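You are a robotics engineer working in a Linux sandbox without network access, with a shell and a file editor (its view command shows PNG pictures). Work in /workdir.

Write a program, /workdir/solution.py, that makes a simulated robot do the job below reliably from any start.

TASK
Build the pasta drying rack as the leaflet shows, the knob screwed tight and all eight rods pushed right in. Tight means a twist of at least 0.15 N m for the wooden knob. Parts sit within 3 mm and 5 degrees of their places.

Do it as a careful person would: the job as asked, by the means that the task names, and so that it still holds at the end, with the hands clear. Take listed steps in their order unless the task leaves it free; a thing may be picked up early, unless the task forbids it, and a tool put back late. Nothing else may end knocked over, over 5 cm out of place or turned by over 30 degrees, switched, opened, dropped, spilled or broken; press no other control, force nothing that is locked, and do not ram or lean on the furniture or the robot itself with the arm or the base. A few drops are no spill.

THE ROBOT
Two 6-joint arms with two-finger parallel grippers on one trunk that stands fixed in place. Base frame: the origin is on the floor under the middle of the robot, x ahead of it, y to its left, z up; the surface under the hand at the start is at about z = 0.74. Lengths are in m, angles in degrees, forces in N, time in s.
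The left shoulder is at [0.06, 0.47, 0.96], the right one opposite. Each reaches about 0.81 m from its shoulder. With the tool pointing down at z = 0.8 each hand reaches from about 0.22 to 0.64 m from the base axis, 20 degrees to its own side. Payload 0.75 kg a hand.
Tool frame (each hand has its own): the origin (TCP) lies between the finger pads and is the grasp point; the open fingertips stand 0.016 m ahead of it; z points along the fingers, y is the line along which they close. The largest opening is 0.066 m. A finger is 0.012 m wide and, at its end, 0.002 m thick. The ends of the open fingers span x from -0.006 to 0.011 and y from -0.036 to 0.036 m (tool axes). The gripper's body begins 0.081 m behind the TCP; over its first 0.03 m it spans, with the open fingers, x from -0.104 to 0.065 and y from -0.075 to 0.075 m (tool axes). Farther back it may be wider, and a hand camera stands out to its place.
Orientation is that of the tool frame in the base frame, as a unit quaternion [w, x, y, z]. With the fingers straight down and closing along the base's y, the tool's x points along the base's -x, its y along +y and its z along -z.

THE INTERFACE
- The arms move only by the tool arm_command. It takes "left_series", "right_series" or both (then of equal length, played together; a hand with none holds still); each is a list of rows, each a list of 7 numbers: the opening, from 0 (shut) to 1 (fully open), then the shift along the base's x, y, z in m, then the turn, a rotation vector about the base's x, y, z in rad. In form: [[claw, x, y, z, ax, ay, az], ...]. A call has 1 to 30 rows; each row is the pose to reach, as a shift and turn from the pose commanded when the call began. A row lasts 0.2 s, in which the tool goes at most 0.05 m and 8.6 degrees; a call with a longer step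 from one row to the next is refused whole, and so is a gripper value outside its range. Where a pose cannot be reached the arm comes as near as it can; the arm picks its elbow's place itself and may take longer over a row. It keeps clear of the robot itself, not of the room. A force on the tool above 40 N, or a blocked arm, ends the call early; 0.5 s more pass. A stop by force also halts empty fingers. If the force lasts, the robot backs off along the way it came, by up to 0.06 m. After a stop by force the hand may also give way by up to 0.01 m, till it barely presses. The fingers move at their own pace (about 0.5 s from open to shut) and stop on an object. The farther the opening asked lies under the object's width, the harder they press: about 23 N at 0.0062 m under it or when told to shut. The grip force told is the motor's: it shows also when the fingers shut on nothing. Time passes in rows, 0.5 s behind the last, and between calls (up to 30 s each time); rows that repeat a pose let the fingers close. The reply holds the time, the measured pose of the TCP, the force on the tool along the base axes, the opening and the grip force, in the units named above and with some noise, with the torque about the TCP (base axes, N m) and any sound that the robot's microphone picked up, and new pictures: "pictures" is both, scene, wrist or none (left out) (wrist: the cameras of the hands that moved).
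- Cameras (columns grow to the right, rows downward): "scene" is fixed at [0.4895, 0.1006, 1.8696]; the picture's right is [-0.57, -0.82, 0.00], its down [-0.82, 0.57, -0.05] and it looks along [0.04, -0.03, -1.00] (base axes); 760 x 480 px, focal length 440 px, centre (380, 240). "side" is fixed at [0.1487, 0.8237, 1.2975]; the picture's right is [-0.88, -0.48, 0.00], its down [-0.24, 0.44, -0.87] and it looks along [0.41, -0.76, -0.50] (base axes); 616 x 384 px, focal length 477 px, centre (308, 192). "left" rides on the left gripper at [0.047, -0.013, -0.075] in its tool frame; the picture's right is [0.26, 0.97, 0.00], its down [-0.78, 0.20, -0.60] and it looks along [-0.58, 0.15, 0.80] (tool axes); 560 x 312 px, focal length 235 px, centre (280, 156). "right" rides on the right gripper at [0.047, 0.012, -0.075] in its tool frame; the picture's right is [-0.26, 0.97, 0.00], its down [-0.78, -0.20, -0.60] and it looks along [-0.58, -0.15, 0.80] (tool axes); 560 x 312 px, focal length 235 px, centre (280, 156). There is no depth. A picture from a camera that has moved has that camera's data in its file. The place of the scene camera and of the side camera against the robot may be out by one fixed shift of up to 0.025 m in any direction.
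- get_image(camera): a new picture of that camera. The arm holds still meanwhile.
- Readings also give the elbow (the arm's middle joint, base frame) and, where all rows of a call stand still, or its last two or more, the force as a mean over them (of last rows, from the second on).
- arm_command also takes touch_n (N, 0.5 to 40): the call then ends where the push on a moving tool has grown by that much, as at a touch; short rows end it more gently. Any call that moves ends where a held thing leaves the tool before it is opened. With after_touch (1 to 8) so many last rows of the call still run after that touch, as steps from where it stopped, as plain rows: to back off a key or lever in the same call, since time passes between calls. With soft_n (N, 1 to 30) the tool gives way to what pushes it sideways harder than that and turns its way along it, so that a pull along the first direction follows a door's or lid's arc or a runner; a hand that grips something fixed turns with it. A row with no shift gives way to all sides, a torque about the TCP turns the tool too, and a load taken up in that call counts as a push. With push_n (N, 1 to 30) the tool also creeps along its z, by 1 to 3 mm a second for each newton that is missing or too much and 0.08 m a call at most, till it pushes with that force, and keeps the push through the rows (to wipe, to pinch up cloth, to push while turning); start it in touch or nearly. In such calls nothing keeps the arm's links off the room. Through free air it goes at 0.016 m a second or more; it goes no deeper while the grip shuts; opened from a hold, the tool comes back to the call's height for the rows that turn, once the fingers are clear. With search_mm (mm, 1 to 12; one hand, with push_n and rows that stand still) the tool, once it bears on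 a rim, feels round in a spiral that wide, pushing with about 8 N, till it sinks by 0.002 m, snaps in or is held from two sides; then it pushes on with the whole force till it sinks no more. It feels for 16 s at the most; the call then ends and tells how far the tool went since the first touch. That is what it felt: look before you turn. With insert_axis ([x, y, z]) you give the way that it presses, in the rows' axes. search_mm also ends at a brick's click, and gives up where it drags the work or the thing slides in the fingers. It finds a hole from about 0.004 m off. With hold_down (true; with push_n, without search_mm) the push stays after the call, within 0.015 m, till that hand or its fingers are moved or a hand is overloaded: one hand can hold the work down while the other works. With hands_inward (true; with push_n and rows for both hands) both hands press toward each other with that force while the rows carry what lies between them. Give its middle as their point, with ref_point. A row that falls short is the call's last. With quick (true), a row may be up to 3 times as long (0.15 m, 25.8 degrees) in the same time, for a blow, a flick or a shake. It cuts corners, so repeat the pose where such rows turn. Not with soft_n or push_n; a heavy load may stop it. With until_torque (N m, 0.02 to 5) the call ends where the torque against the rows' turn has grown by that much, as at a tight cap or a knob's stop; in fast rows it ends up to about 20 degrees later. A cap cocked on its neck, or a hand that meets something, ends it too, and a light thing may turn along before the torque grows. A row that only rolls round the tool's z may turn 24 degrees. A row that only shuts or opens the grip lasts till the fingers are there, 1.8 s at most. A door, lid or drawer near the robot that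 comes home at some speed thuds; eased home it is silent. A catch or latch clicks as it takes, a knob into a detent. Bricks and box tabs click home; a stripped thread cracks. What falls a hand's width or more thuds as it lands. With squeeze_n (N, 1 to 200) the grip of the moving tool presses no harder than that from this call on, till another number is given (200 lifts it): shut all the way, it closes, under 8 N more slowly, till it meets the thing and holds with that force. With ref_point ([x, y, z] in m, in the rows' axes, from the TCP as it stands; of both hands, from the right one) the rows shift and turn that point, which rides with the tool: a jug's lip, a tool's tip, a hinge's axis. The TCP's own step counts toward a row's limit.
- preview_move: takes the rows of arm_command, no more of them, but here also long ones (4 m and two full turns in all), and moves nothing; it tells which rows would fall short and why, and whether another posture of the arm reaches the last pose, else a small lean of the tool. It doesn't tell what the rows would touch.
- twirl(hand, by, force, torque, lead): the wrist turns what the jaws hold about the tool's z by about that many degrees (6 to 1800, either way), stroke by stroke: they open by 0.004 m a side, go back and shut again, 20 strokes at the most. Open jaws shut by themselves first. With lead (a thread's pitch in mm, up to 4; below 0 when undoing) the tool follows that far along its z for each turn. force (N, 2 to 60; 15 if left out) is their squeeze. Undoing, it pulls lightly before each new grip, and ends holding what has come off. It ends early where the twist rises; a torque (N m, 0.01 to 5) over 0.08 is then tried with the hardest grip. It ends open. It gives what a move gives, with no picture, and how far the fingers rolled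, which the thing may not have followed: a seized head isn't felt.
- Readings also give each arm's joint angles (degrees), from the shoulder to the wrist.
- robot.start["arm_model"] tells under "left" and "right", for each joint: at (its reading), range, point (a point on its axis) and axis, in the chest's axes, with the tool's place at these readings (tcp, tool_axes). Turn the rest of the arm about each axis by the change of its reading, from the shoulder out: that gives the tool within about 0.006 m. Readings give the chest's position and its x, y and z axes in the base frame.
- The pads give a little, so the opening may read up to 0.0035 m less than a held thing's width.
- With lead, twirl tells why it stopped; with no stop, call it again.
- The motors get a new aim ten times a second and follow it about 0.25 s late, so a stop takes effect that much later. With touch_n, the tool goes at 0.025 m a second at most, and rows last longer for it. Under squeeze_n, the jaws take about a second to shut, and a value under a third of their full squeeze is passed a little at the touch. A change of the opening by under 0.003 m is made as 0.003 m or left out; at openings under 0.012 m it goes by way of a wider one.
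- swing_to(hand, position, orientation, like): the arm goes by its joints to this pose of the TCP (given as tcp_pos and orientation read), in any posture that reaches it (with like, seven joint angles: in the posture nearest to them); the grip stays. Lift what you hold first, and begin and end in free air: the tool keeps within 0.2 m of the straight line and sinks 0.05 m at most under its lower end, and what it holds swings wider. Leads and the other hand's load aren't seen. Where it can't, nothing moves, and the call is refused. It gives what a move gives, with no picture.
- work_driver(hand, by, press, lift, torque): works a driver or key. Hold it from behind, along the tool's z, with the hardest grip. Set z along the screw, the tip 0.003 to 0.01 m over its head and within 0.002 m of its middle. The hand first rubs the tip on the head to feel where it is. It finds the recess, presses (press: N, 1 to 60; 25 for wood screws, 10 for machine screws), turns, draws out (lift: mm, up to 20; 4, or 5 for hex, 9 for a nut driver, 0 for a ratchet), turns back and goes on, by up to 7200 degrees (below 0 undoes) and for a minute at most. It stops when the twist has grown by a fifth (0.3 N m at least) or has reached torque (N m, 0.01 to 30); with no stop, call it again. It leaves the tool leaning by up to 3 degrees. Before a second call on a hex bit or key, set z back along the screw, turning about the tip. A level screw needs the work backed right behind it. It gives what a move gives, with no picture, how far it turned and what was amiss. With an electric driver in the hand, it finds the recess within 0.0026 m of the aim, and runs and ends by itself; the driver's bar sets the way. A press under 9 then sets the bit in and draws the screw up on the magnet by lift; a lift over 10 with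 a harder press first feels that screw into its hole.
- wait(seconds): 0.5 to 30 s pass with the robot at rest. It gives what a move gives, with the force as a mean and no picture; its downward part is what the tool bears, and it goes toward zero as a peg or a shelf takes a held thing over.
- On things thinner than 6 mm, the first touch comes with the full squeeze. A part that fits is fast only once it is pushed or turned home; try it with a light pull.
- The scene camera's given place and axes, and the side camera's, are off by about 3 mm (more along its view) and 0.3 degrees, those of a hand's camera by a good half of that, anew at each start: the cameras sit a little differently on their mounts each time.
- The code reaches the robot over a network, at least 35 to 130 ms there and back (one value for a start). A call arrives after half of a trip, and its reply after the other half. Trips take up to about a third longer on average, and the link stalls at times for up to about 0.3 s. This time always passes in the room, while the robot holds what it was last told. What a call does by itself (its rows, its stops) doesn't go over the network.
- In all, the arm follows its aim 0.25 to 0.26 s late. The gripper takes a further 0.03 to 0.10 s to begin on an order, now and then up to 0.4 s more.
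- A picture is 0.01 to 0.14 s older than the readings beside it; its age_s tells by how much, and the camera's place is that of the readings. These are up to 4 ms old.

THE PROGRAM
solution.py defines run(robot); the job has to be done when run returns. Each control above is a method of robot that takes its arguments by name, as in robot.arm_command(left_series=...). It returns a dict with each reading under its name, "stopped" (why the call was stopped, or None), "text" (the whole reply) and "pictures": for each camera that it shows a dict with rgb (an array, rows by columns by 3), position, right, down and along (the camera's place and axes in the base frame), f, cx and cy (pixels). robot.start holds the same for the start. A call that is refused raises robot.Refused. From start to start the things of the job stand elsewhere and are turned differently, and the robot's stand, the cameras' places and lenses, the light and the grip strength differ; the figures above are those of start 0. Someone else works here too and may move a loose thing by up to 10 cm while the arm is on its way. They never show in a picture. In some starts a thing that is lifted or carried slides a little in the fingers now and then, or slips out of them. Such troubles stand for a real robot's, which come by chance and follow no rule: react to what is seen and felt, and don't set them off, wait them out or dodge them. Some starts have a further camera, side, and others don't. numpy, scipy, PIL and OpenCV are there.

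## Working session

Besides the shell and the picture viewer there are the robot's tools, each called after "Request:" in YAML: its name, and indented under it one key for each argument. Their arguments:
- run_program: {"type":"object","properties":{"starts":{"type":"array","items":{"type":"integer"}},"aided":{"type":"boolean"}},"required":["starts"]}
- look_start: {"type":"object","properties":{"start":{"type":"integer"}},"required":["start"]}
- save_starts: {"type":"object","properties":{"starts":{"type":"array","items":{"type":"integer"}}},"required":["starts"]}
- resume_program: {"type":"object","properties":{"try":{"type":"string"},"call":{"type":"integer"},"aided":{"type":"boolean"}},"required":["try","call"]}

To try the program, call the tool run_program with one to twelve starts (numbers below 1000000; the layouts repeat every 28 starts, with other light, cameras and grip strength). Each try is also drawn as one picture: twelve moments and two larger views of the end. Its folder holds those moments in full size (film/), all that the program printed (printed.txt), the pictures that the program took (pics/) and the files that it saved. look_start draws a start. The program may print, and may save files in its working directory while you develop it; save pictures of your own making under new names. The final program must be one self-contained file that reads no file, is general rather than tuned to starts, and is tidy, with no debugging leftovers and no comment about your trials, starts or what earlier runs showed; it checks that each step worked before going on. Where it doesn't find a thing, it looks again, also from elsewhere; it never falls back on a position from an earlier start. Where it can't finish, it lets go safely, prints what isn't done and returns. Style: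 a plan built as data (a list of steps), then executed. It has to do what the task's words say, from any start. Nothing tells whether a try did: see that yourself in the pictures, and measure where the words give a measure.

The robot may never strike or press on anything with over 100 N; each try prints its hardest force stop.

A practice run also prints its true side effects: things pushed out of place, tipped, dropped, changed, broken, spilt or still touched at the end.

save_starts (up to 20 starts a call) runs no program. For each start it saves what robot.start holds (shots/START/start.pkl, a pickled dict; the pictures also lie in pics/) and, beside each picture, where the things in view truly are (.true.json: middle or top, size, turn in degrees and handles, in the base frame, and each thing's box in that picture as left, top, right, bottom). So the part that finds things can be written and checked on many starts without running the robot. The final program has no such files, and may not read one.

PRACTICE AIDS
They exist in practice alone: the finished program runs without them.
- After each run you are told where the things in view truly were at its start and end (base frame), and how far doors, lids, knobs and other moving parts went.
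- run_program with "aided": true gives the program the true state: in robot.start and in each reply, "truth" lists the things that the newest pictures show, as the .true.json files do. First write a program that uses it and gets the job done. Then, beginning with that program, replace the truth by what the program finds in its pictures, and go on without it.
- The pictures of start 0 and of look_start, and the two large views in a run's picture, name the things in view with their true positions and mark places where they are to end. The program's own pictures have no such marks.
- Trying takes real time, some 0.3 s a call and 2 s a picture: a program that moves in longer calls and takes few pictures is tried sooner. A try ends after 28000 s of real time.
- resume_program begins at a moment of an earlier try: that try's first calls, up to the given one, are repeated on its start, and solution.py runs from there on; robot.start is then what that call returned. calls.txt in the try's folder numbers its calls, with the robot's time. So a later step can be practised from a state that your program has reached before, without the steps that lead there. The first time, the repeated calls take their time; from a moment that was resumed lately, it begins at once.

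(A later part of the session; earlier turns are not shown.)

```bash
cd /workdir; cat dev/src/70_rack.py dev/src/90_run.py; cat dev/drop.py
```

```text
# ---------------------------------------------------------------- the steps of the job

KNOB_REACH = 0.492
KNOB_LOOSE, KNOB_TIGHT = 0.2452, 0.239
LEVELS = {"pale hub": POST_SHOULDER, "spacer": POST_SHOULDER + HUB_HEIGHT, "dark hub": POST_SHOULDER + HUB_HEIGHT + SPACER_HEIGHT}
TWIST_SOUGHT, TWIST_ENOUGH = 0.28, 0.21
HUBS = ("pale hub", "dark hub")


def symmetries(kind):
    """The poses, in its own axes, in which a part takes up the same room."""
    turns = [Pose(R=rz(angle * DEG)) for angle in range(0, 360, 30 if kind in ("rod", "knob") else 90)]
    if kind in ("post", "knob"):
        return turns
    flip = Pose((0, 0, 2 * GRIP_POINTS[kind][0] * (kind != "rod")), rx(np.pi))
    return turns + [each @ flip for each in turns]


class Rack:
    """What it takes to build the rack."""

    def __init__(self, world):
        self.world, self.hands, self.lookout = world, Hands(world), Lookout(world)

    def survey(self):
        self.lookout.survey()

    def drags(self):
        """Ways (cost, points, small parts in the way, boxes swept) for the foot to come within the knob's reach."""
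        world, foot = self.world, self.world.things["foot"]
        others = [thing for thing in world.things.values() if thing is not foot]
        boxes = [(thing, at, half) for thing in others for at, half in placed(thing.pose, thing.shape.bulk)]
        owners, boxes = np.array([box[0].name for box in boxes]), stacked([box[1:] for box in boxes])
        small, overhang = np.isin(owners, SMALL_PARTS), FOOT_HALF * np.abs(foot.pose.R[0, :2]).sum()
        for arm, radius, angle in itertools.product(world.arms.values(), (0.475, 0.45), range(36, 70, 3)):
            goal = arm.chain.shoulder * (1, 1, 0) + radius * rz(-np.sign(arm.chain.shoulder[1]) * angle * DEG)[:, 0] + TABLE * UP
            if goal[0] - overhang < 0.215:
                continue
            cost = ((level_distance(goal, world.other(arm).chain.shoulder) - 0.58) / 0.05) ** 2
            cost += sum((max(0, 0.3 - level_distance(goal, thing.pose.p)) / 0.06) ** 2 for thing in others if thing.kind in ("rest", "holder"))
            crowding = {thing.name for thing in others if thing.name in SMALL_PARTS and level_distance(goal, thing.pose.p) < 0.15}
            aside = np.cross(UP, unit(goal - foot.pose.p))
            for bend, share in [(0, 0.5), *itertools.product((-0.1, -0.05, 0.05, 0.1), (0.15, 0.5, 0.85))]:
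                corners = [foot.pose.p, foot.pose.p + share * (goal - foot.pose.p) + bend * aside, goal]
                points = np.vstack([np.linspace(a, b, 9)[1:] for a, b in zip(corners, corners[1:])])
                swept = [box for point in points for box in placed(Pose(point, foot.pose.R), foot.shape.bulk)]
                gaps = gaps_between(boxes, stacked(swept))
                now = gaps_between(boxes, stacked(bulk_of([foot])))
                close = gaps < np.minimum(0.022, now - 0.003)
                if not (close & ~small).any():
                    blockers = [thing for thing in others if thing.name in crowding | set(owners[close])]
                    yield cost + 5 * len(blockers) + 15 * abs(bend) + 3 * norm(goal - foot.pose.p), [corners[0], *points[1::2]], blockers, swept

    def bring_foot(self):
        """Slides the foot to where a hand can turn the knob from straight above."""
        world, foot, planner = self.world, self.world.things["foot"], self.hands.planner
        for _ in range(8):
            self.lookout.review()
            if level_distance(foot.pose.p, world.nearest_arm(foot.pose.p).chain.shoulder) < KNOB_REACH:
                return
            for _, points, blockers, swept in sorted(self.drags(), key=lambda drag: drag[0] + planner.chance()):
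                how = planner.drag(foot, points, blockers)
                if how:
                    break
            else:
                raise Trouble("the foot has no way to come within reach")
            note("drag", how[0].name, np.array(points)[:, :2].round(3).tolist(), [b.name for b in blockers])
            if blockers:
                self.hands.shift(blockers[0], blockers[0].pose.p, [(at, half + 0.02) for at, half in swept])
            else:
                self.hands.drag(foot, points, *how)
            for arm in world.arms.values():
                world.park(arm)
        raise Trouble("the foot does not come within reach")

    def joint(self, name):
        """Where the named part goes."""
        things = self.world.things
        post, stack = things["post"], [things[part] for part in reversed(LEVELS) if things[part].seat is not None]
        if name == "post":
            seats = [Pose((0, 0, FOOT_HEIGHT)) @ each for each in symmetries(name)]
            return Joint(things["foot"], seats, (0, 0, FOOT_HEIGHT), -UP, TENON_LENGTH)
        if name == "knob":
            seats = [Pose((0, 0, KNOB_LOOSE)) @ each for each in symmetries(name)]
            return Joint(post, seats, (0, 0, STUD_TOP), -UP, STUD_TOP - KNOB_LOOSE, 10 * DEG, stack)
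        seats = [Pose((0, 0, LEVELS[name]), rz(45 * DEG * (name == "dark hub"))) @ each for each in symmetries(name)]
        return Joint(post, seats, (0, 0, NECK_TOP), -UP, NECK_TOP - LEVELS[name], 40 * DEG,
                     [post] + [thing for thing in stack if thing.name != name])

    def fit_part(self, name):
        if self.world.things[name].carrier is None:
            self.lookout.review()
        self.hands.join([self.world.things[name]], self.joint(name), self.world.arms.values())

    def twist(self, arm):
        return abs(arm.read("moment")[2])

    def stroke(self, arm, end, snug):
        """Turns the held knob towards the wrist's end angle; gives the twists felt in small steps once it is snug."""
        twists, way = [], np.sign(end - arm.aim[5])
        while (end - arm.aim[5]) * way > 5 * DEG:
            if snug:
                arm.roll(arm.aim[5] + way * 4 * DEG, 4 * DEG)
                twists.append(self.twist(arm))
                if max(twists) > TWIST_SOUGHT or len(twists) > 7 and min(twists[-6:]) > 0.14:
                    break
                snug = len(twists) < 6 or max(twists[-6:]) > 0.14
            else:
                stopped = arm.roll(arm.aim[5] + way * min(50 * DEG, (end - arm.aim[5]) * way), 8 * DEG, until_torque=0.1)
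                snug = stopped or self.twist(arm) > 0.15
                note("turn", round(arm.aim[5] / DEG), stopped, self.twist(arm))
        return twists

    def tighten_knob(self):
        world, knob, joint = self.world, self.world.things["knob"], self.joint("knob")
        if knob.carrier is not joint.carrier:
            self.fit_part("knob")
        arm = world.nearest_arm(knob.pose.p)
        begin, end = arm.zero[5] + np.array([-150, 150]) * DEG * arm.chain.sense

        def grip(height=0.0):
            """The wrist wound back, with the fingers round the knob's rim."""
            point = joint.carrier.pose((0, 0, knob.place.p[2] + 0.028 + height))
            q = arm.solve(Pose(point, tool_axes(heading(point - arm.chain.shoulder), 0)))
            return np.r_[q[:5], begin]

        arm.set_opening(0.048)
        postures = [grip(), np.r_[grip()[:5], 0], np.r_[grip()[:5], np.pi / 2], grip(0.03)]
        self.hands.post_hands(arm, joint, [(knob.shape, knob.pose, joint.opening)], postures)
        twists = []
        for stroke in range(16):
            if not self.hands.watch(arm, knob, joint, (1, 3)) and stroke == 0:
                raise Trouble("the knob is not to be seen on the post")
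            arm.settle(arm.tool(grip()), 0.0012, tries=3)
            arm.set_opening(0)
            try:
                if not self.hands.holds(arm, knob):
                    if arm.opening < 0.015:
                        knob.lose()
                    raise Trouble("the fingers did not close on the knob")
                arm.press(arm.target, -2.5 * UP * (knob.place.p[2] > KNOB_LOOSE - 0.002))
                twists = self.stroke(arm, end, bool(twists) and twists[-1] > 0.14)
            finally:
                arm.set_opening(0.048)
            note("stroke", stroke, round(knob.place.p[2] * 1e3, 1), twists, truth_of(world, "knob"), truth_of(world, "foot"))
            knob.seat = Pose((0, 0, max(KNOB_TIGHT, knob.seat.p[2] - 0.0008)), knob.seat.R)
            arm.glide(arm.target.shifted(0.02 * UP))
            if max(twists, default=0) > TWIST_SOUGHT or len(twists) > 7 and np.median(twists[-4:]) > TWIST_ENOUGH:
                self.hands.watch(arm, knob, joint, (1, 3))
                note("tight", knob.place.p * 1e3)
                if knob.place.p[2] > KNOB_TIGHT + 0.0028:
                    raise Trouble("the knob has seized before it is down")
                return
            arm.roll(begin, 20 * DEG)
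        raise Trouble("the knob does not come tight")

    def rod_joint(self, hub, hole):
        mouth = rod_hole(hole)
        seats = [mouth @ Pose((0, 0, ROD_LENGTH / 2 - ROD_DEPTH)) @ each for each in symmetries("rod")]
        witnesses = [hub] + [self.world.things[name] for name in LEVELS if name != hub.name]
        return Joint(hub, seats, mouth.p, -mouth.R[:, 2], ROD_DEPTH, None, witnesses)

    def rod_in(self, hub, hole):
        return next((rod for rod in self.world.all("rod") if rod.carrier is hub
                     and unit(rod.seat.p[:2]) @ rod_hole(hole).R[:2, 2] > 0.9), None)

    def fit_rod(self, name, number):
        """Fills one hole of the hub; the two holes to the left are the left hand's, the others the right's."""
        world, hub = self.world, self.world.things[name]
        if hub.order is None:
            hub.order = sorted(range(4), key=lambda hole: -(hub.pose @ rod_hole(hole)).p[1])
        rank = (0, 3, 1, 2)[number]
        hole, arm = hub.order[rank], world.arms[HANDS[rank // 2]]
        spare = [rod for rod in world.all("rod") if rod.seat is None and not rod.missing]
        spare.sort(key=lambda rod: (world.nearest_arm(rod.pose.p) is not arm, norm(rod.pose.p - hub.pose.p)))
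        rod = self.rod_in(hub, hole)
        self.hands.join([rod] if rod else spare, self.rod_joint(hub, hole), [arm])

    def recover(self):
        """After a mishap: frees the hands, puts down what keeps failing, and finds what was dropped or moved."""
        world = self.world
        for arm in world.arms.values():
            arm.rest()
            for thing in world.held(arm):
                if not self.hands.holds(arm, thing):
                    thing.lose()
            if not world.held(arm):
                arm.set_opening(max(arm.opening, 0.03))
            space = world.space(arm)
            for step in (-0.05 * arm.target.R[:, 2], 0.05 * UP) if space.gap(arm.aim) < 0.01 else ():
                q = arm.posture(arm.target.shifted(step))
                if q is not None and space.gap(q) > space.gap(arm.aim) and np.abs(q - arm.aim).max() < 0.6:
                    arm.glide(arm.tool(q), 0.006)
                    break
        for arm in world.arms.values():
            for thing in world.held(arm):
                if self.hands.planner.whim == 3 and thing.kind != "post":
                    thing.tumbled = True
                    self.hands.put_down(arm, thing, thing.pose.p)
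            world.park(arm)
        self.lookout.review()

    def withdraw(self):
        """Puts down whatever is still held, and takes the hands clear."""
        for arm in self.world.arms.values():
                for thing in self.world.held(arm):
                    self.hands.put_down(arm, thing, thing.pose.p)
            with contextlib.suppress(Trouble):
                self.world.park(arm)


# ---------------------------------------------------------------- the plan

PLAN = [
    ("find the parts", Rack.survey),
    ("bring the foot within reach", Rack.bring_foot),
    ("stand the post in the foot", Rack.fit_part, "post"),
    ("slide the pale hub onto the post", Rack.fit_part, "pale hub"),
    ("slide the spacer onto the post", Rack.fit_part, "spacer"),
    ("slide the dark hub onto the post", Rack.fit_part, "dark hub"),
    ("set the knob on the post", Rack.fit_part, "knob"),
    ("screw the knob tight", Rack.tighten_knob),
    *[(f"push rod {number + 1} into the {hub}", Rack.fit_rod, hub, number)
      for hub in HUBS for number in range(4)],
    *[(f"check rod {number + 1} of the {hub}", Rack.fit_rod, hub, number)
      for number in (0, 2, 1, 3) for hub in HUBS],
]
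ATTEMPTS = 10


def carry_out(rack, action, *arguments):
    """Does one step, with new attempts after mishaps; gives the last trouble if none of them worked."""
    trouble = None
    for attempt in range(ATTEMPTS):
        rack.hands.planner.whim = attempt % 4
        try:
            if trouble and action is not Rack.survey:
                rack.recover()
            action(rack, *arguments)
            return None
        except Exception as error:
            note("TROUBLE", error, "" if isinstance(error, Trouble) else traceback.format_exc())
            trouble = error
    return trouble


def build(rack, plan):
    for index, (title, *step) in enumerate(plan):
        note("STEP", title, rack.world.link.reading["time_s"], round(time.process_time()))
        trouble = carry_out(rack, *step)
        if trouble:
            print(f"Stopped: {trouble}. Not done: " + "; ".join(title for title, *_ in plan[index:]) + ".")
            break
        checkpoint(rack.world, title)
    else:
        print("The rack is built.")
    rack.withdraw()


def run(robot):
    build(Rack(World(Link(robot))), PLAN)
def experiment(W):
    import sys
    R = np.random.default_rng(int(abs(W.link.reading['left_tcp_pos'][0] * 1e6 + W.link.reading['right_tcp_pos'][1] * 1e5)))
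    todo = {k: int(n) + (R.random() < n % 1) for k, n in KINDS.items()}
    pick = Hands.pick
    def faulty(self, arm, thing, grasp):
        if not todo.get(thing.kind) or thing.tumbled and sys._getframe(1).f_code.co_name != 'fetch':
            pick(self, arm, thing, grasp)
            return note('HELD', thing.name, round(thing.pose.lean / DEG), truth_of(W, thing.name))
        todo[thing.kind] -= 1
        self.take(arm, thing, grasp)
        arm.glide(arm.target.shifted(R.uniform(0.03, 0.05) * UP), 0.006)
        if R.random() < 0.6 or thing.tumbled:
            with contextlib.suppress(Trouble):
                way = unit((W.things['foot'].pose.p - arm.target.p) * (1, 1, 0)) * R.uniform(0.01, 0.04) + R.uniform(0, 0.04) * UP
                arm.glide(arm.target.shifted(way) @ Pose(R=turn(R.normal(size=3) * (20 if thing.tumbled else 8) * DEG)))
        arm.set_opening(open_for(thing)); arm.set_opening(0); arm.set_opening(0)
        W.look(arm.name); W.look('scene')
        note('DROPPED', thing.name, thing.pose.p, truth_of(W, thing.name))
        raise Trouble('dropped')
    Hands.pick = faulty
    build(Rack(W), PLAN[:UPTO])
KINDS = {'post': 0.35, 'pale hub': 0.3, 'spacer': 1.7, 'dark hub': 0.3, 'knob': 1.5}
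UPTO = 8
ATTEMPTS = 9
```

```bash
cd /workdir; cat dev/src/55_lookout.py dev/src/60_hands.py
```

```text
# ---------------------------------------------------------------- finding things, and finding them again

FOUND, SURE = 1.05, 1.15
RESTING_TILTS = {"foot": (0,), "post": (90,), "rod": (90,), "knob": (0, 74, 90, 124, 180)}
SMALL_PARTS = ("pale hub", "dark hub", "spacer", "knob")


def restings(kind):
    """The ways in which a thing can lie on a level top, the most upright first."""
    turns = [ry(tilt * DEG) for tilt in RESTING_TILTS.get(kind, (0, 90))]
    return [Pose(-(SHAPES[kind].edges[:, 0] @ R[2]).min() * UP, R) for R in turns]


def square(point, half):
    return np.clip([point[:2] - half, point[:2] + half], *WORK_AREA)


class Lookout:
    """Keeps track of the things that lie loose on the table."""

    def __init__(self, world):
        self.world = world

    def survey(self):
        world = self.world
        world.things = {}
        for arm in world.arms.values():
            arm.rest()
            world.park(arm)
        overview = world.shoot("scene")
        groups = [(kind, {kind: Pose()}) for kind in ("leaflet", "foot")]
        groups += [("rods on rest", {f"rest {i + 1}": Pose(), **{f"rod {4 * i + j + 1}": ON_REST[j] for j in range(4)}})
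                   for i in range(2)]
        groups += [(kind, {kind: Pose()}) for kind in ("spacer", "dark hub", "knob", "pale hub")]
        groups += [("post in holder", {"holder": Pose(), "post": IN_HOLDER})]
        for kind, members in groups:
            quality, pose = Search(world.screened(world.view(overview), ()), kind).best()
            note("survey", kind, round(quality, 2), pose.p, round(pose.yaw / DEG))
            for name, offset in members.items():
                world.things[name] = Thing(name, pose @ offset)
                world.things[name].missing = quality < FOUND and kind != "leaflet"
        Calibration(world).run(overview)
        for kind, members in groups:
            things = [world.things[name] for name in members]
            if things[0].missing:
                quality, pose, _ = self.hunt(things, [(kind, Pose())])[0]
                if quality < FOUND:
                    raise Trouble(f"the {kind} is nowhere to be seen")
                for thing, offset in zip(things, members.values()):
                    thing.place, thing.missing = pose @ offset, False

    def heights(self, places):
        """The height of what a thing would lie on at each of the places."""
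        heights, points = np.full(len(places), TABLE), np.c_[places, np.full(len(places), TABLE)]
        for kind, half, top in (("rest", (0.065, 0.08), ROD_REST_HEIGHT - ROD_RADIUS), ("foot", FOOT_HALF, FOOT_HEIGHT)):
            for thing in self.world.all(kind):
                heights[np.all(np.abs(thing.pose.local(points)[:, :2]) < half, 1) & (not thing.missing)] = TABLE + top
        return heights

    def search(self, view, things, ways, area=WORK_AREA):
        """How well the likeliest of the ways (kind, resting) suits the view, its pose and its kind."""
        view = self.world.screened(view, [other for other in self.world.things.values()
                                          if other.kind == "rest" or any(map(other.rests_on, things))])
        found = [(*Search(view, kind, resting).best(area, self.heights), kind) for kind, resting in ways]
        note("search", view.name, [(kind, round(q, 2), pose.p.round(3).tolist()) for q, pose, kind in found])
        return max(found, key=lambda each: each[0])

    def sights(self, spot, azimuths, distance):
        """Views of the spot from these sides, as far as a free hand has room for them."""
        world = self.world
        arms = sorted(world.arms.values(), key=lambda arm: (bool(world.held(arm)), norm(arm.chain.shoulder - spot)))
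        for arm, azimuth in itertools.product(arms, azimuths):
            shot = not world.held(arm) and world.sight(arm, spot, azimuth, 15, 0, distance)
            if shot:
                yield world.view(shot)

    def hunt(self, things, ways):
        """Searches from above, then with the hands' cameras; gives the likeliest finds, the best first."""
        world, last, found = self.world, things[0].pose.p * (1, 1, 0) + TABLE * UP, []
        for arm in world.arms.values():
            world.park(arm)
        view = world.look("scene")
        for _ in range(3):
            found.append(self.search(view, things, ways))
            view.solids = view.solids + placed(found[-1][1], SHAPES[found[-1][2]].bulk)
        grid = [np.array([x, y, TABLE]) for x in (0.4, 0.7) for y in (-0.42, -0.14, 0.14, 0.42)]
        spots = [(pose.p, 0.04) for quality, pose, _ in found if quality > 0.85]
        spots += [(spot, 0.22) for spot in [last] + sorted(grid, key=lambda spot: norm(spot - last))]
        for spot, half in spots:
            for view in itertools.islice(self.sights(spot, (0, -30, 30), 0.22), 1):
                found.append(self.search(view, things, ways, square(spot, half)))
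                if found[-1][0] > SURE:
                    return found[-1:]
        return sorted(found, key=lambda each: -each[0])[:4]

    def scrutinise(self, thing):
        """Finds out from two sides how a fallen part lies, perhaps leaning on something; tells whether it is there."""
        world, first = self.world, thing.place
        body, half = max(thing.shape.bulk, key=lambda box: box[1].prod())
        views = list(itertools.islice(self.sights(first(body.p), (-35, 35, 0), 0.09 + 1.5 * half.max()), 2))
        if not views:
            return False
        places = [first] + [self.search(view, [thing], [(thing.kind, resting)], square(first.p, 0.02 + half.max()))[1]
                            for view in views for resting in restings(thing.kind)]
        places += [place.swung(place(body.p), np.pi * UP) for place in places if thing.kind in ("post", "knob")]
        for wide, count in ((6, 4), (4, 2), (2, 1)):
            fits = []
            for place in places:
                thing.place = place
                fits.append(world.locate(views, [thing], wide))
            fits.sort(key=lambda fit: -fit.score)
            places = [fit.places[thing] for fit in fits[:count]]
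            note("scrutinise", wide, [(round(fit.score), round(fit.match.get(thing.name, 0), 2), round(fit.places[thing].lean / DEG), round(heading(fit.places[thing].R[:, 2]) / DEG)) for fit in fits[:5] if fit.score > 0])
        there = fits[0].match.get(thing.name, 0) > 0.56 and fits[0].score > 20
        thing.place = places[0] if there else first
        note("scrutinised", thing.name, there, len(views), thing.pose(body.p).round(3).tolist(), round(thing.pose.lean / DEG), truth_of(world, thing.name))
        return there

    def retrieve(self, thing):
        """Finds a thing that was moved or has fallen."""
        things, ways, yaw = [thing], [(thing.kind, resting) for resting in restings(thing.kind)[:2]], thing.pose.yaw
        if thing.kind == "post":
            things, ways = things + self.world.all("holder"), ways + [("post in holder", Pose())]
        for quality, pose, kind in self.hunt(things, ways):
            thing.place, thing.tumbled = pose, kind not in ("foot", "post in holder")
            if kind in (*SMALL_PARTS, "post") and self.scrutinise(thing) or quality > FOUND:
                break
        else:
            raise Trouble(f"the {thing.name} is nowhere to be seen")
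        if kind == "post in holder":
            things[1].place, thing.place = pose, pose @ IN_HOLDER
        if kind == "foot":
            thing.place = pose @ Pose(R=rz(yaw - pose.yaw - wrap(yaw - pose.yaw, np.pi / 2)))
        thing.missing = False

    def review(self):
        """Looks from above whether the loose parts are still where they were, and finds those that are not."""
        world = self.world
        view = world.look("scene")
        for thing in world.things.values():
            if thing.carrier is None and thing.kind in COLOURS and thing.kind not in ("leaflet", "rod"):
                standing = thing.kind == "post" and not thing.tumbled
                things = [world.things["holder"], thing] if standing else [thing]
                pose = things[0].pose
                screened = world.screened(view, [other for other in world.things.values() if any(map(other.rests_on, things))])
                search = Search(screened, "post in holder" if standing else thing.kind, Pose(R=pose.R) if thing.tumbled else Pose())
                if not thing.missing and search.shown(pose.p) > 0.9:
                    quality = search.best(square(pose.p, 0.012), lambda places: pose.p[2])[0]
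                    note("review", thing.name, round(quality, 2))
                    thing.missing = quality < 0.8
        for thing in world.things.values():
            if thing.missing:
                self.retrieve(thing)


# ---------------------------------------------------------------- choosing grasps and postures

WIDTHS = {"post": 2 * POST_HALF, "pale hub": 2 * HUB_HALF, "dark hub": 2 * HUB_HALF, "spacer": 2 * SPACER_HALF,
          "knob": 0.032, "rod": 2 * ROD_RADIUS}
GRIP_POINTS = {"post": (0.08, 0.115, 0.148), "pale hub": (HUB_HEIGHT / 2,), "dark hub": (HUB_HEIGHT / 2,),
               "spacer": (SPACER_HEIGHT / 2,), "knob": (0.0195,), "rod": (-0.025, 0.0, 0.025)}
STRETCHES = {"post": [(0, 0, 0), (3, 9, 0), (3, -9, 0), (6, 18, 0), (6, -18, 0)],
             "spacer": [(0, 0, 0), (3, 15, 0), (3, -15, 0)], "knob": [(0, 0, 0), (1, 0, 0.004), (3, 0, 0.007)],
             "pale hub": [(0, 0, 0), (1, 0, 0.011), (3, 0, 0.021)], "dark hub": [(0, 0, 0), (1, 0, 0.011), (3, 0, 0.021)]}
HOOKING = {"foot": (FOOT_HEIGHT - 0.009, 10, 13), "pale hub": (HUB_HEIGHT - 0.006, 4, 3), "dark hub": (HUB_HEIGHT - 0.006, 4, 3)}
STAND_OFF = 0.055
POST_LEAN = 1.9 * DEG


def open_for(thing):
    return min(FULL_OPENING, WIDTHS[thing.kind] + (0.02 if thing.kind == "rod" else 0.035))


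def backed(tool, distance):
    return tool.shifted(-distance * tool.R[:, 2])


def grasps(thing, anyhow=False):
    """Poses of the tool, in the thing's axes, that close the fingers level on it, each with a cost.

    With 'anyhow' they only serve to move it: steep ones are preferred, and a small part may be taken by its ends.
    """
    pose, axis, ends = thing.pose, thing.pose.R[:, 2], anyhow and thing.kind in ("spacer", "knob")
    if thing.kind in ("rod", "knob"):
        step = 15 if ends or abs(axis[2]) > 0.9 else 180
        across = [rz(heading(axis) + angle * DEG)[:, 1] for angle in range(0, 360, step)]
    else:
        across = [side * line for side in (1, -1) for line in pose.R.T[:2 + ends] if abs(line[2]) < 0.5]
    tilts = [tilt for tilt in range(-90, 91, 5) if tilt % 10 == 0 or 30 < abs(tilt) < 60]
    palm = stacked(HAND_BODY)
    for square_on, height, tilt, (cost, twist, short) in itertools.product(
            across, GRIP_POINTS[thing.kind], tilts, STRETCHES.get(thing.kind, [(0, 0, 0)])):
        y = rz(twist * DEG) @ square_on
        ahead = unit(np.cross(y, UP))
        z = ahead * np.sin(tilt * DEG) - UP * np.cos(tilt * DEG)
        z = unit(z - y * (y @ z))
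        tool = backed(Pose(pose((0, 0, height)) - short * np.sign(tilt) * ahead, np.c_[np.cross(y, z), y, z]), GRIP_DEPTH)
        floor = TABLE + (0.0075 if thing.kind == "rod" and pose.p[2] > TABLE + 0.013 else 0.0035)
        lowest = tool([(x, 0, 0.02) for x in (-0.006, 0.006)] + [(x, 0, 0.008) for x in (-0.012, 0.012)])[:, 2].min()
        grasp = pose.inv() @ tool.shifted(max(0, floor - lowest) * UP)
        if thing.kind not in ("rod", "post") or gaps_between(palm, stacked(placed(grasp.inv(), thing.shape.bulk))).min() > 0.008:
            yield cost + 8 * abs(square_on @ axis) + anyhow * (tilt / 25) ** 2, grasp


def squared(kind, place):
    """A thing's place in the tool once the closing fingers have centred it and turned it flat against them."""
    y = place.R[1]
    if kind in ("rod", "knob"):
        flat = unit(y * (1, 1, 0)) if abs(y[2]) < 0.35 else y
    else:
        flat = np.sign(y) * (np.abs(y) == np.abs(y).max())
    centre = place.local(GRIP_DEPTH * UP)[2] * UP
    R = place.R @ turn(np.cross(flat, y))
    return Pose(place(centre) * (1, 0, 1) - R @ centre, R)


def before(thing, tool, distance):
    """The tool that far from the thing on its way there, which is a steep way for what lies on the table."""
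    away = -tool.R[:, 2]
    if thing.pose.p[2] < TABLE + 0.025:
        away = unit(away * (1, 1, 0) + UP * max(away[2], 1.7 * norm(away[:2])))
    return tool.shifted(distance * away)


def pick_tools(thing, grasp):
    """The tool's poses before, at and after the pick."""
    tool = thing.pose @ grasp
    return [before(thing, tool, STAND_OFF), tool] + [tool.shifted(0.05 * UP)] * (thing.carrier is None)


def hook_tools(arm, thing, points):
    """The steepest poses with the shut fingertips in the thing's hole while the thing is at the points; or None.

    The fingertips go well into the foot's socket only from corner to corner.
    """
    tools, first = [], heading(points[0] - arm.chain.shoulder)
    corner = first + wrap(thing.pose.yaw + 45 * DEG - first, np.pi / 2)
    for point in points:
        azimuth = heading(point - arm.chain.shoulder)
        for tilt in np.arange(0, 56, 2) * DEG:
            R = tool_axes(azimuth, tilt, (azimuth - corner) * (thing.kind == "foot"))
            tip = tool_axes(azimuth, tilt) @ (0.007 * np.sin(tilt), 0, 0.021)
            tool = Pose(point + HOOKING[thing.kind][0] * UP - tip, R)
            q = arm.posture(tool)
            if q is not None and abs(q[3]) < 1 and q[2] > 42 * DEG and q[1] < 67 * DEG:
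                tools.append(tool)
                break
        else:
            return None
    return tools


class Joint:
    """Where a thing goes: its possible seats on a carrier, the mouth, the way in and how far it goes."""

    def __init__(self, carrier, seats, mouth, way, depth, tilt=None, witnesses=()):
        self.carrier, self.seats, self.depth, self.tilt = carrier, seats, depth, tilt
        self.mouth, self.way = np.array(mouth, float), np.array(way, float)
        self.witnesses = list(witnesses) or [carrier]
        self.level = bool(abs(self.inward[2]) < 0.5)

    @property
    def inward(self):
        return self.carrier.pose.R @ self.way

    @property
    def opening(self):
        return self.carrier.pose(self.mouth)

    def beyond(self, course):
        """How far the carrier has been pushed past where the course has it."""
        return (self.carrier.pose.p - course.carrier.pose.p) @ course.inward

    def tool(self, seat, grasp, short=0.0):
        """The tool's pose when the thing is that far short of its seat."""
        return (self.carrier.pose @ seat @ grasp).shifted(-short * self.inward)

    def tools(self, seat, grasp):
        home = self.tool(seat, grasp)
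        return [self.tool(seat, grasp, self.depth + 0.024), home, backed(home, 0.04)]

    def tip(self, seat):
        """The point of the thing that goes in first, in its own axes."""
        return seat.local(self.mouth + self.depth * self.way)

    def misfit(self, thing, seat):
        """How far the thing is short of its seat, how far its tip is off to the side, and its slant."""
        wanted = self.carrier.pose @ seat
        miss = thing.pose(self.tip(seat)) - wanted(self.tip(seat))
        slant = rotvec(thing.pose.R @ wanted.R.T)
        if thing.kind in ("rod", "knob"):
            slant = np.cross(thing.pose.R[:, 2], wanted.R[:, 2])
        return -miss @ self.inward, norm(np.cross(miss, self.inward)), norm(slant)

    def course(self, offset=(0, 0)):
        """The joint as it lies under the push, aimed up and aside by the offset; a level push leans the post."""
        if not self.level:
            return self
        hub, post, way = self.carrier.pose, self.carrier.carrier.pose, unit(self.inward * (1, 1, 0))
        corner = np.abs(way @ post.R[:, :2]).sum()
        lean = (corner * POST_LEAN - way @ post.R[:, 2]) * np.cross(UP, way)
        leaned = hub.swung(post.p + corner * POST_HALF * way, lean).shifted(np.dot(offset, [UP, np.cross(UP, way)]))
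        give = (leaned(self.mouth) - hub(self.mouth)) @ way
        return Joint(Thing(self.carrier.name, leaned), self.seats, self.mouth - give * self.way, self.way, self.depth + give)

    def dislike(self, tool):
        """How badly the hand's own camera sees the joint."""
        if self.level:
            x, _, z = tool.local(self.carrier.pose(self.mouth + self.depth * self.way))
            return min(3.0, ((np.arctan2(0.047 - x, z + 0.075) - 45 * DEG) / (20 * DEG)) ** 2)
        return 0.0 if self.tilt is None else ((np.arctan2(-tool.R[2, 0], -tool.R[2, 2]) - self.tilt) / (25 * DEG)) ** 2

    def bad_side(self, eye, other_eye):
        """How badly the joint is seen from the eye, if it is perhaps seen from another eye as well."""
        cost = ((np.arcsin(unit(self.opening - eye) @ self.inward) - 20 * DEG) / (22 * DEG)) ** 2
        if other_eye is not None:
            cost += 5 * np.dot(*unit(np.cross([eye, other_eye] - self.opening, self.inward))) ** 2
        return cost


class Planner:
    """Chooses how to hold things and from where to watch; 'whim' varies the choice after a mishap."""

    def __init__(self, world):
        self.world, self.whim, self.random = world, 0.0, np.random.default_rng(2)

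    def chance(self):
        return self.whim * self.random.random()

    def seat(self, space, joint, grasp, limit=40.0, least=0.0015):
        """The cheapest (cost, seat, joint angles) for a thing held like this; or None."""
        best = None
        for seat in joint.seats:
            tools = joint.tools(seat, grasp)
            dislike = joint.dislike(tools[1]) + self.chance()
            rated = dislike < limit and space.rate(tools, least, limit - dislike)
            if rated:
                limit = rated[0] + dislike
                best = limit, seat, rated[1]
        return best

    def grasp(self, thing, joint, arms, limit=25.0):
        """The cheapest (cost, arm, grasp) that suits the pick and, if one is given, the joint; or None."""
        best, least = None, 0.0015 - 0.001 * self.whim
        choices = list(grasps(thing, joint is None and thing.tumbled and thing.carrier is None))
        for arm in arms:
            space = self.world.space(arm, [thing], open_for(thing), other_at=[])
            picks = [(cost, space.rate(pick_tools(thing, grasp), least, limit - cost), grasp) for cost, grasp in choices]
            picks = [(cost + rated[0] + self.chance(), grasp) for cost, rated, grasp in picks if rated]
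            for cost, grasp in sorted(picks, key=lambda pick: pick[0]):
                held = squared(thing.kind, grasp.inv()).inv()
                seated = cost < limit and (self.seat(space, joint, held, (limit - cost) / 2) if joint else [0.0])
                if seated:
                    limit = cost + 2 * seated[0]
                    best = limit, arm, grasp
        return best

    def grasp_at(self, thing, place, *conditions):
        """The cheapest grasp if the thing lay at the place."""
        was = thing.carrier, thing.place
        thing.carrier, thing.place = None, place
        choice = self.grasp(thing, *conditions)
        thing.carrier, thing.place = was
        return choice

    def drag(self, thing, points, ignore=()):
        """The arm that can slide the thing through the points, and its joint angles above the first; or None."""
        for arm in sorted(self.world.arms.values(), key=lambda arm: norm(points[-1] - arm.chain.shoulder)):
            tools = hook_tools(arm, thing, points)
            if tools:
                tools = [before(thing, tools[0], 0.07), *tools, before(thing, tools[-1], 0.07)]
                rated = self.world.space(arm, [thing, *ignore], 0.0, other_at=[]).rate(tools, 0.004)
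                if rated:
                    return arm, rated[1][0]
        return None

    def vantage(self, watcher, joint, shown, other_at):
        """Joint angles from which the watcher's camera sees each (shape, pose, spot) round that spot; or None."""
        world, point, other = self.world, np.mean([spot for *_, spot in shown], 0), self.world.other(watcher)
        space, view = world.space(watcher, opening=FULL_OPENING, other_at=other_at), world.look(watcher.name)
        solids = arm_boxes(other, other_at[0], other.opening) + [
            box for thing in world.things.values() if not thing.arm for box in placed(thing.pose, thing.shape.solids)]
        mount, choices = world.mounts[watcher.name], []
        other_eye = other.tool(other_at[0])(world.mounts[other.name].p) if world.held(other) else None
        for azimuth, tilt, roll, distance, aim in itertools.product(range(-90, 91, 18), range(0, 76, 15), (0, 50, -50),
                                                                    (0.06, 0.1, 0.15, 0.21), (0.46, 0.25)):
            R = tool_axes(heading(point - watcher.chain.shoulder) + azimuth * DEG, tilt * DEG, roll * DEG)
            tool = Pose(point - R @ (mount.p[0] - aim * (distance - mount.p[2]), 0, distance), R)
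            cost = joint.bad_side(tool(mount.p), other_eye) + (distance / 0.12) ** 2 + (roll / 100) ** 2
            cost += 8 * np.sum(~view.shows(view.project([spot for *_, spot in shown], tool @ mount)))
            choices.append((cost + self.chance(), tool))
        best, limit = None, 30.0
        for cost, tool in sorted(choices, key=lambda choice: choice[0]):
            rated = cost < limit and space.rate([tool], 0.02, limit - cost)
            if rated:
                eye = tool @ mount
                losses = []  # dev
                for shape, pose, spot in shown:
                    points = pose(shape.outline(pose.local(eye.p), 0.02)[0])
                    points = points[np.linalg.norm(points - spot, axis=1) < 0.05]
                    lost = hidden(eye.p, points, solids) | ~view.shows(view.project(points, eye))
                    cost += 6 * (lost.mean() if len(points) else 1)
                    losses.append(round(float(lost.mean()), 1) if len(points) else 1)  # dev
                if cost + rated[0] < limit:
                    best, limit = rated[1][0], cost + rated[0]
                    info = losses, other_eye is not None and round(np.arccos(np.dot(*unit(np.cross([eye.p, other_eye] - joint.opening, joint.inward)))) / DEG), round(np.arcsin(unit(joint.opening - eye.p) @ joint.inward) / DEG), round(norm(joint.opening - eye.p) * 1e3), round(rated[0], 1)  # dev
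        note("vantage", watcher.name, round(float(limit), 1), best is not None and info)
        return best

    def free_places(self, thing, resting, near, shunned):
        """Places on the table with room round them for the thing to lie so, the nearest to the point first."""
        world = self.world
        others = [other for other in world.things.values() if other is not thing and not other.arm]
        boxes = stacked([*shunned, *FURNITURE[1:], *bulk_of(others)])
        low, high = sorted(rest.pose.p[1] for rest in world.all("rest"))
        places = [Pose((x, y, TABLE), rz(self.random.uniform(-np.pi, np.pi))) @ resting
                  for x in np.arange(0.28, 0.66, 0.025) for y in np.arange(low - 0.15, high + 0.15, 0.025)]
        places = [place for place in places if gaps_between(stacked(placed(place, thing.shape.bulk)), boxes).min() > 0.055]
        slots = [rest.pose @ at for rest in world.all("rest") for at in ON_REST if thing.kind == "rod"]
        slots = [slot for slot in slots if all(norm(rod.pose.p - slot.p) > 0.03 for rod in world.all("rod"))]
        return slots + sorted(places, key=lambda place: norm(place.p - near))

    def set_downs(self, arm, thing, near, shunned):
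        """Ways (joint, seat, joint angles) to set the held thing on the table, the most upright and nearest first."""
        space, grasp = self.world.space(arm, [thing], open_for(thing), other_at=[]), thing.place.inv()
        for resting in restings(thing.kind):
            count = 0
            for place in self.free_places(thing, resting, near, shunned):
                seats = [Pose(place.p, rz(angle * DEG) @ place.R) @ flip for flip in symmetries(thing.kind)
                         for angle in ([0] if resting.lean else [0, 45])]
                drop = 0.009 if thing.kind == "rod" and place.p[2] < TABLE + 0.013 else 0.0
                joint = Joint(Thing("foot", Pose(drop * UP)), seats, place.p, -UP, 0.01)
                seated = count < 25 and self.seat(space, joint, grasp, 6 + 4 * self.whim, 0.0005)
                if seated:
                    count += 1
                    yield joint, *seated[1:]
```

```bash
cd /workdir; cat dev/src/40_world.py; cat /tmp/dry_a.txt /tmp/dry_b.txt
```

```text
# ---------------------------------------------------------------- what the robot knows of the room

TABLE = 0.74
FURNITURE = [span((100, 1400), (-1200, 1200), (300, 1000 * TABLE)), span((-300, 190), (-700, 700), (300, 850))]
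VIEW_JITTER, VIEW_ERROR = spread(0.6, 0.6, 0.13, 0.13), spread(1.5, 1.5, 0.25, 0.25)
GRIP_DEPTH = 0.008
PLAY = {"post": spread(0.2, 0.4, 0.7, 1.0), "pale hub": spread(0.25, 0.4, 0.5, 1.2), "dark hub": spread(0.25, 0.5, 0.5, 1.2),
        "spacer": spread(0.25, 0.4, 0.5, 1.2), "knob": spread(0.5, 2, 2, 0)}
DROOP = 2.3 * DEG
FAINTNESS = {"knob": 0.08}


def camera_pose(picture):
    U, _, V = np.linalg.svd(np.array([picture["right"], picture["down"], picture["along"]], float).T)
    return Pose(picture["position"], U @ V)


def bulk_of(things):
    return [box for thing in things for box in placed(thing.pose, thing.shape.bulk)]


class Thing:
    """A thing on the table, or carried by a hand or another thing, from which its place then counts."""

    def __init__(self, name, place):
        self.name, self.place, self.carrier, self.seat = name, place, None, None
        self.missing, self.tumbled, self.entered, self.order = False, False, False, None
        self.kind = name.rstrip("0123456789 ")
        self.shape = SHAPES[self.kind]

    @property
    def pose(self):
        return self.place if self.carrier is None else self.carrier.pose @ self.place

    @property
    def arm(self):
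        return self.carrier if isinstance(self.carrier, Arm) else None

    def rests_on(self, other):
        return self is other or isinstance(self.carrier, Thing) and self.carrier.rests_on(other)

    def pose_in(self, view):
        return view.tools[self.arm.name] @ self.place if self.arm else self.pose

    def hand_over(self, carrier, seat=None):
        pose = self.pose
        self.carrier, self.seat, self.entered = carrier, seat, False
        self.place = pose if carrier is None else carrier.pose.inv() @ pose

    def lose(self):
        self.hand_over(None)
        self.missing = True

    def freedom(self, wide):
        """The unknown of its place, and how that moves it; 'wide' widens the ways in which it can slide."""
        if self.arm:
            swivel = 2.0 * wide if self.kind == "knob" else 0.7
            slide = 0.05 if self.entered else 1.5 * wide
            unknown = Unknown(np.r_[np.array([slide, 0.5, slide]) / 1000, np.array([swivel, 1.5 * wide, swivel]) * DEG])
            return unknown, carried(self.place.shifted(-GRIP_DEPTH * UP))
        if self.carrier is None:
            height, tip = (2 * wide, 1.5 * wide) if self.tumbled else (0.8, 0.7 if self.kind == "post" else 0.3)
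            spin = min(wide * max(1.0, 0.05 / self.shape.bulk[0][1].max()), 15)
            return Unknown(spread(2 * wide, height, tip, spin)), carried(Pose(R=self.place.R))
        if self.kind == "rod":
            out, down = unit(self.seat.p * (1, 1, 0)), -np.sign(self.carrier.pose.R[2, 2]) * UP
            tip = Pose(self.seat.p - out * ROD_LENGTH / 2, np.c_[down, np.cross(out, down), out])
            unknown = Unknown(np.r_[np.array([0.3, 0.2, 2 * wide]) / 1000, np.array([1.5, 0.7, 0]) * DEG])
            change, resting = carried(tip.inv() @ self.seat), tip @ Pose(R=ry(DROOP)) @ tip.inv() @ self.seat
        else:
            unknown = Unknown(PLAY[self.kind] * ((1, 1, 1, wide, wide, 1) if self.kind == "post" else (1, 1, wide, 1, 1, 1)))
            change, resting = np.eye(6), self.seat
        unknown.expected = np.linalg.solve(change, self.place.step_to(resting))
        return unknown, change


class Shot:
    """A picture with the joint readings of its moment."""

    def __init__(self, world, name, picture):
        self.name, self.picture = name, picture
        self.joints = {hand: arm.read_q() for hand, arm in world.arms.items()}
        self.openings = {hand: arm.opening for hand, arm in world.arms.items()}
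        if name in HANDS:
            chain, q = world.arms[name].chain, self.joints[name]
            tool, read = camera_pose(picture) @ world.told_mounts[name].inv(), chain.pose(q)
            J = chain.jacobian(q, read.p)
            miss = np.r_[tool.p - read.p, rotvec(tool.R @ read.R.T)]
            self.joints[name] = q + J.T @ np.linalg.solve(J @ J.T + 1e-4 * np.eye(6), miss)


class World:
    """Where the cameras and the things are."""

    def __init__(self, link):
        self.link = link
        self.arms = {hand: Arm(link, hand) for hand in HANDS}
        pictures = link.reading["pictures"]
        self.told_mounts = {hand: arm.read_pose().inv() @ camera_pose(pictures[hand]) for hand, arm in self.arms.items()}
        self.mounts = dict(self.told_mounts)
        self.overhead = camera_pose(pictures["scene"])
        self.things = {}

    def all(self, kind):
        return [thing for thing in self.things.values() if thing.kind == kind]

    def nearest_arm(self, point):
        return min(self.arms.values(), key=lambda arm: norm(arm.chain.shoulder - point))

    def other(self, arm):
        return next(other for other in self.arms.values() if other is not arm)

    def held(self, arm):
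        return [thing for thing in self.things.values() if thing.arm is arm]

    def shoot(self, name):
        return Shot(self, name, self.link.call("get_image", camera=name)["pictures"][name])

    def view(self, shot):
        """The shot as the present calibration explains it."""
        joints = {hand: shot.joints[hand] + arm.zero for hand, arm in self.arms.items()}
        tools = {hand: arm.chain.pose(joints[hand]).shifted(arm.shift) for hand, arm in self.arms.items()}
        view = View(shot.picture, tools[shot.name] @ self.mounts[shot.name] if shot.name in HANDS else self.overhead)
        view.name, view.tools, view.joints = shot.name, tools, joints
        for hand, arm in self.arms.items():
            if hand == shot.name:
                view.mask_fingers(tools[hand], shot.openings[hand])
            else:
                view.solids += arm_boxes(arm, joints[hand], shot.openings[hand])
        return view

    def look(self, name):
        return self.view(self.shoot(name))

    def screened(self, view, sought):
        """The view in which all things but the sought ones only hide what is behind them."""
        view = copy.copy(view)
        view.solids = view.solids + [box for thing in self.things.values() if thing not in sought and not thing.missing
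                                     for box in placed(thing.pose_in(view), thing.shape.solids)]
        return view

    def sighting(self, view, camera, guesses):
        return self.screened(view, guesses), camera, [(thing.name, thing.shape, guess) for thing, guess in guesses.items()]

    def locate(self, views, things, wide=1.0):
        """Fits the things to the views, as the first view's arm has it; the fit's 'places' are the result."""
        things = list(things)
        for thing in things:
            if isinstance(thing.carrier, Thing) and thing.carrier not in things:
                things.append(thing.carrier)
        guesses = {thing: Guess(thing.place, terms=[thing.freedom(wide)]) for thing in things}
        for thing, guess in guesses.items():
            guess.parent = guesses.get(thing.carrier)
        sightings = []
        for view in views:
            here = {thing: Guess(thing.place, None, Guess(view.tools[thing.arm.name]), guess.terms) if thing.arm else guess
                    for thing, guess in guesses.items()}
            sightings.append(self.sighting(view, Guess(view.camera, None if view is views[0] else VIEW_ERROR), here))
        fit = Fit(sightings).search()
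        fit.places = {thing: guess.relative() for thing, guess in guesses.items()}
        note("locate", [v.name for v in views], wide, {t.name: (round(fit.match.get(t.name, 0), 2), round(fit.seen.get(t.name, 0)), (g.terms[0][0].value / spread(1, 1, 1, 1)).round(1).tolist()) for t, g in guesses.items()})
        keep_fit(fit, "locate")
        return fit

    def see(self, views, wanted, others=(), wides=(1.0, 4.0), witnessed=False, least=0.5):
        """Updates the things' places; tells whether the wanted ones were found and, if 'witnessed', one of the others."""
        best, bar = None, 0.0
        for wide in wides:
            fit = self.locate(views, [*wanted, *others], wide)
            matches = [fit.match[thing.name] + FAINTNESS.get(thing.kind, 0) if fit.seen.get(thing.name, 0) > 10 else 0
                       for thing in [*wanted, *others]]
            matches = matches[:len(wanted)] + ([max(matches[len(wanted):])] if witnessed else [])
            if min(matches) > least and sum(matches) > bar:
                best, bar = fit, sum(matches) + 0.08
            if best and min(matches) > 0.68:
                break
        if best:
            for thing, place in best.places.items():
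                if thing in wanted or thing.kind != "rod":
                    thing.place = place
            for view, (_, camera, _) in zip(views, best.sightings):
                view.camera = camera.pose()
        return best is not None

    def find_ends(self, views, rod):
        """Shifts a rod along its axis if the views clearly show its ends elsewhere."""
        steps = np.arange(-125, 126) / 1000
        evidence = sum(rod_evidence(self.screened(view, [rod]), rod.pose_in(view), steps) for view in views)
        scores = np.convolve(evidence, np.abs(steps[40:-40]) <= ROD_LENGTH / 2, "valid")
        shifts = steps[85:-85]
        gains = scores - scores[shifts == 0] - 50 * np.abs(shifts)
        shift = shifts[gains.argmax()]
        note("ends", rod.name, round(shift * 1e3), round(gains.max(), 1), gains.max() > 2.5 + 280 * abs(shift))
        if gains.max() > 2.5 + 280 * abs(shift):
            rod.place = rod.place @ Pose(shift * UP)

    def gauge(self, views, rod):
        """Updates a rod in its hub from views of the rack; tells whether they show how far it stands out."""
        unknown, change = rod.freedom(3)
        guess = Guess(rod.place, None, Guess(rod.carrier.pose), [(unknown, change)])
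        fit = Fit([self.sighting(view, Guess(view.camera), {rod: guess}) for view in views]).search()
        note("gauge", rod.name, round(fit.match.get(rod.name, 0), 2), round(np.sqrt(unknown.doubt[2, 2]) * 1e3, 2), round(norm(guess.relative().p[:2]) * 1e3, 1))
        keep_fit(fit, "gauge")
        if fit.match.get(rod.name, 0) < 0.5:
            return False
        rod.place = guess.relative()
        return unknown.doubt[2, 2] < 0.00065 ** 2

    def obstacles(self, arm, ignore=(), other_at=None):
        """Boxes round all that the arm has to keep clear of."""
        other = self.other(arm)
        boxes = FURNITURE + bulk_of(thing for thing in self.things.values() if not thing.arm and thing not in ignore)
        for q in [other.aim] if other_at is None else other_at:
            boxes += [(at, half + 0.006) for at, half in arm_boxes(other, q, other.opening)]
            boxes += [box for thing in self.held(other) for box in placed(other.tool(q) @ thing.place, thing.shape.bulk)]
        return boxes

    def space(self, arm, ignore=(), opening=None, other_at=None):
        load = [box for thing in self.held(arm) if thing not in ignore for box in placed(thing.place, thing.shape.bulk)]
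        return Space(arm, arm.opening if opening is None else opening, self.obstacles(arm, ignore, other_at), load)

    def travel(self, arm, q):
        """Moves the arm to the joint angles, and the other arm out of its way first."""
        if np.abs(q - arm.aim).max() < 0.1 * DEG:
            return
        if self.space(arm).gap(q) < min(0.012, self.space(arm, other_at=[]).gap(q)):
            self.park(self.other(arm))
        try:
            path = self.space(arm).route(arm.aim, q)
        except Trouble:
            self.park(self.other(arm))
            path = self.space(arm).route(arm.aim, q)
        self.space(arm).travel(path)

    def park(self, arm):
        """Draws the arm back to its own side, out of the overhead camera's way."""
        pose = Pose((0.27, arm.chain.shoulder[1] * 1.1, 1.08), tool_axes(-arm.chain.sense * 15 * DEG, 30 * DEG))
        q, space = arm.solve(pose), self.space(arm)
        if np.abs(q - arm.aim).max() > 6 * DEG:
            space.travel(space.route(arm.aim, q))

    def sight(self, arm, point, azimuth, tilt, roll, distance):
        """Takes a picture with the hand's camera from about this direction, or None where the arm has no room."""
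        space, side = self.space(arm), arm.chain.sense
        for farther, steeper in itertools.product((0, 0.04, 0.08), (0, 12, 24, 36)):
            R = tool_axes(heading(point - arm.chain.shoulder) + side * azimuth * DEG, (tilt + steeper) * DEG, side * roll * DEG)
            q = arm.posture(Pose(point - R @ (-0.04, 0, distance + farther), R))
            if space.allows(q) and q[4] > 20 * DEG and space.gap(q) > 0.05:
                self.travel(arm, q)
                return self.shoot(arm.name)
        return None
```

```bash
cd /workdir; sleep 400; cat /tmp/dry_a.txt /tmp/dry_b.txt; pgrep -f dry.py
```

```text
The rack is built.
0 cpu 29 sim 984 calls 386 pics 238 foot [0.32 0.07] [[]] ['pale hub'] fetch [('knob', 4.7)] vant (9.2,[.0,.0,.4],134,2,188,3.0) set()
The rack is built.
1 cpu 27 sim 957 calls 375 pics 233 foot [0.3  0.06] [[]] [] fetch [] vant  set()
The rack is built.
2 cpu 26 sim 889 calls 354 pics 232 foot [0.38 0.1 ] [] [] fetch [('knob', 8.1), ('rod 6', 7.4)] vant (1.2,[.3,.0,.5],108,-16,212,.0) set()
The rack is built.
3 cpu 28 sim 975 calls 387 pics 239 foot [ 0.34 -0.09] [['spacer'], []] [] fetch [] vant  set()
The rack is built.
4 cpu 26 sim 946 calls 376 pics 233 foot [ 0.32 -0.07] [[]] [] fetch [('dark hub', 5.4)] vant  set()
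The rack is built.
5 cpu 27 sim 929 calls 370 pics 233 foot [0.34 0.09] [[]] [] fetch [('dark hub', 3.7)] vant (8.4,[.2,.0,.4],93,-15,213,.6) set()
The rack is built.
6 cpu 25 sim 878 calls 359 pics 234 foot [ 0.38 -0.11] [] ['dark hub'] fetch [('dark hub', 9.3), ('rod 1', 8.1)] vant (1.1,[.0,.7,.2],40,22,265,.0) (9.7,[.2,.0,.6],109,-14,212,.3) set()
The rack is built.
7 cpu 26 sim 930 calls 373 pics 233 foot [0.32 0.07] [[]] [] fetch [] vant  set()
The rack is built.
8 cpu 26 sim 908 calls 367 pics 233 foot [0.32 0.07] [[]] [] fetch [] vant (9.3,[.3,.0,.0],50,-12,231,1.4) set()
The rack is built.
9 cpu 25 sim 932 calls 373 pics 233 foot [0.32 0.07] [[]] [] fetch [('dark hub', 3.8)] vant (8.6,[.0,.0,.3],123,-7,218,1.7) (8.9,[.3,.0,.0],128,-19,209,.3) set()
The rack is built.
10 cpu 29 sim 937 calls 374 pics 233 foot [0.3  0.06] [[]] [] fetch [] vant  set()
The rack is built.
11 cpu 27 sim 907 calls 366 pics 233 foot [0.34 0.09] [[]] [] fetch [('rod 3', 3.3)] vant (7.9,[.2,.0,.4],92,-13,215,.6) set()
The rack is built.
12 cpu 27 sim 933 calls 370 pics 233 foot [0.34 0.09] [[]] [] fetch [('pale hub', 3.1), ('dark hub', 5.9)] vant (8.1,[.3,.0,.0],52,-12,231,.6) set()
The rack is built.
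13 cpu 34 sim 1029 calls 405 pics 240 foot [0.32 0.11] [[]] ['pale hub', 'knob'] fetch [('rod 5', 6.1)] vant (9.6,[.4,.0,.1],134,-17,227,.0) set()
The rack is built.
14 cpu 28 sim 914 calls 367 pics 233 foot [0.34 0.09] [[]] [] fetch [] vant (7.4,[.2,.0,.3],94,-10,217,.5) set()
The rack is built.
15 cpu 28 sim 990 calls 388 pics 239 foot [ 0.32 -0.07] [['spacer'], []] [] fetch [] vant (7.2,[.4,.0,.0],78,-16,169,.8) set()
The rack is built.
16 cpu 26 sim 910 calls 371 pics 233 foot [0.3  0.06] [[]] [] fetch [('knob', 3.6)] vant (16.6,[.6,.0,.4],131,-37,195,.1) set()
The rack is built.
17 cpu 27 sim 952 calls 377 pics 233 foot [0.32 0.07] [[]] [] fetch [('post', 6.6)] vant  set()
The rack is built.
18 cpu 28 sim 954 calls 386 pics 238 foot [0.32 0.07] [[]] ['pale hub'] fetch [] vant (9.2,[.4,.0,.0],54,-17,227,.5) (1.9,[.0,.0,.3],134,-4,182,4.5) set()
The rack is built.
19 cpu 31 sim 958 calls 377 pics 233 foot [ 0.32 -0.07] [[]] [] fetch [('rod 6', 3.3)] vant (8.0,[.2,.0,.0],48,-12,230,.6) set()
The rack is built.
20 cpu 27 sim 1030 calls 397 pics 239 foot [0.34 0.09] [['pale hub'], []] [] fetch [('rod 8', 4.1)] vant (15.1,[.0,1.0,.0],20,-3,307,.2) (8.7,[.0,.1,.2],37,-1,240,.6) set()
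The rack is built.
21 cpu 25 sim 916 calls 371 pics 233 foot [ 0.32 -0.07] [[]] [] fetch [] vant  set()
The rack is built.
22 cpu 27 sim 937 calls 375 pics 233 foot [ 0.32 -0.07] [[]] [] fetch [] vant (7.4,[.4,.0,.0],79,-17,209,.7) set()
The rack is built.
23 cpu 29 sim 934 calls 372 pics 233 foot [0.32 0.07] [[]] [] fetch [] vant (7.5,[.4,.0,.0],98,-20,207,.3) set()
The rack is built.
24 cpu 31 sim 945 calls 376 pics 233 foot [ 0.32 -0.07] [[]] [] fetch [] vant (7.6,[.4,.0,.0],79,-18,208,.6) set()
The rack is built.
25 cpu 28 sim 922 calls 368 pics 233 foot [ 0.3  -0.06] [[]] [] fetch [] vant (8.8,[.3,.0,.3],134,-11,176,.4) set()
The rack is built.
26 cpu 32 sim 998 calls 400 pics 239 foot [ 0.32 -0.07] [[]] ['pale hub', 'dark hub'] fetch [] vant  set()
The rack is built.
27 cpu 28 sim 973 calls 391 pics 239 foot [0.32 0.07] [['dark hub'], []] [] fetch [] vant (9.3,[.3,.0,.0],47,-16,211,.7) (7.6,[.2,.0,.0],49,-9,233,.6) set()
```

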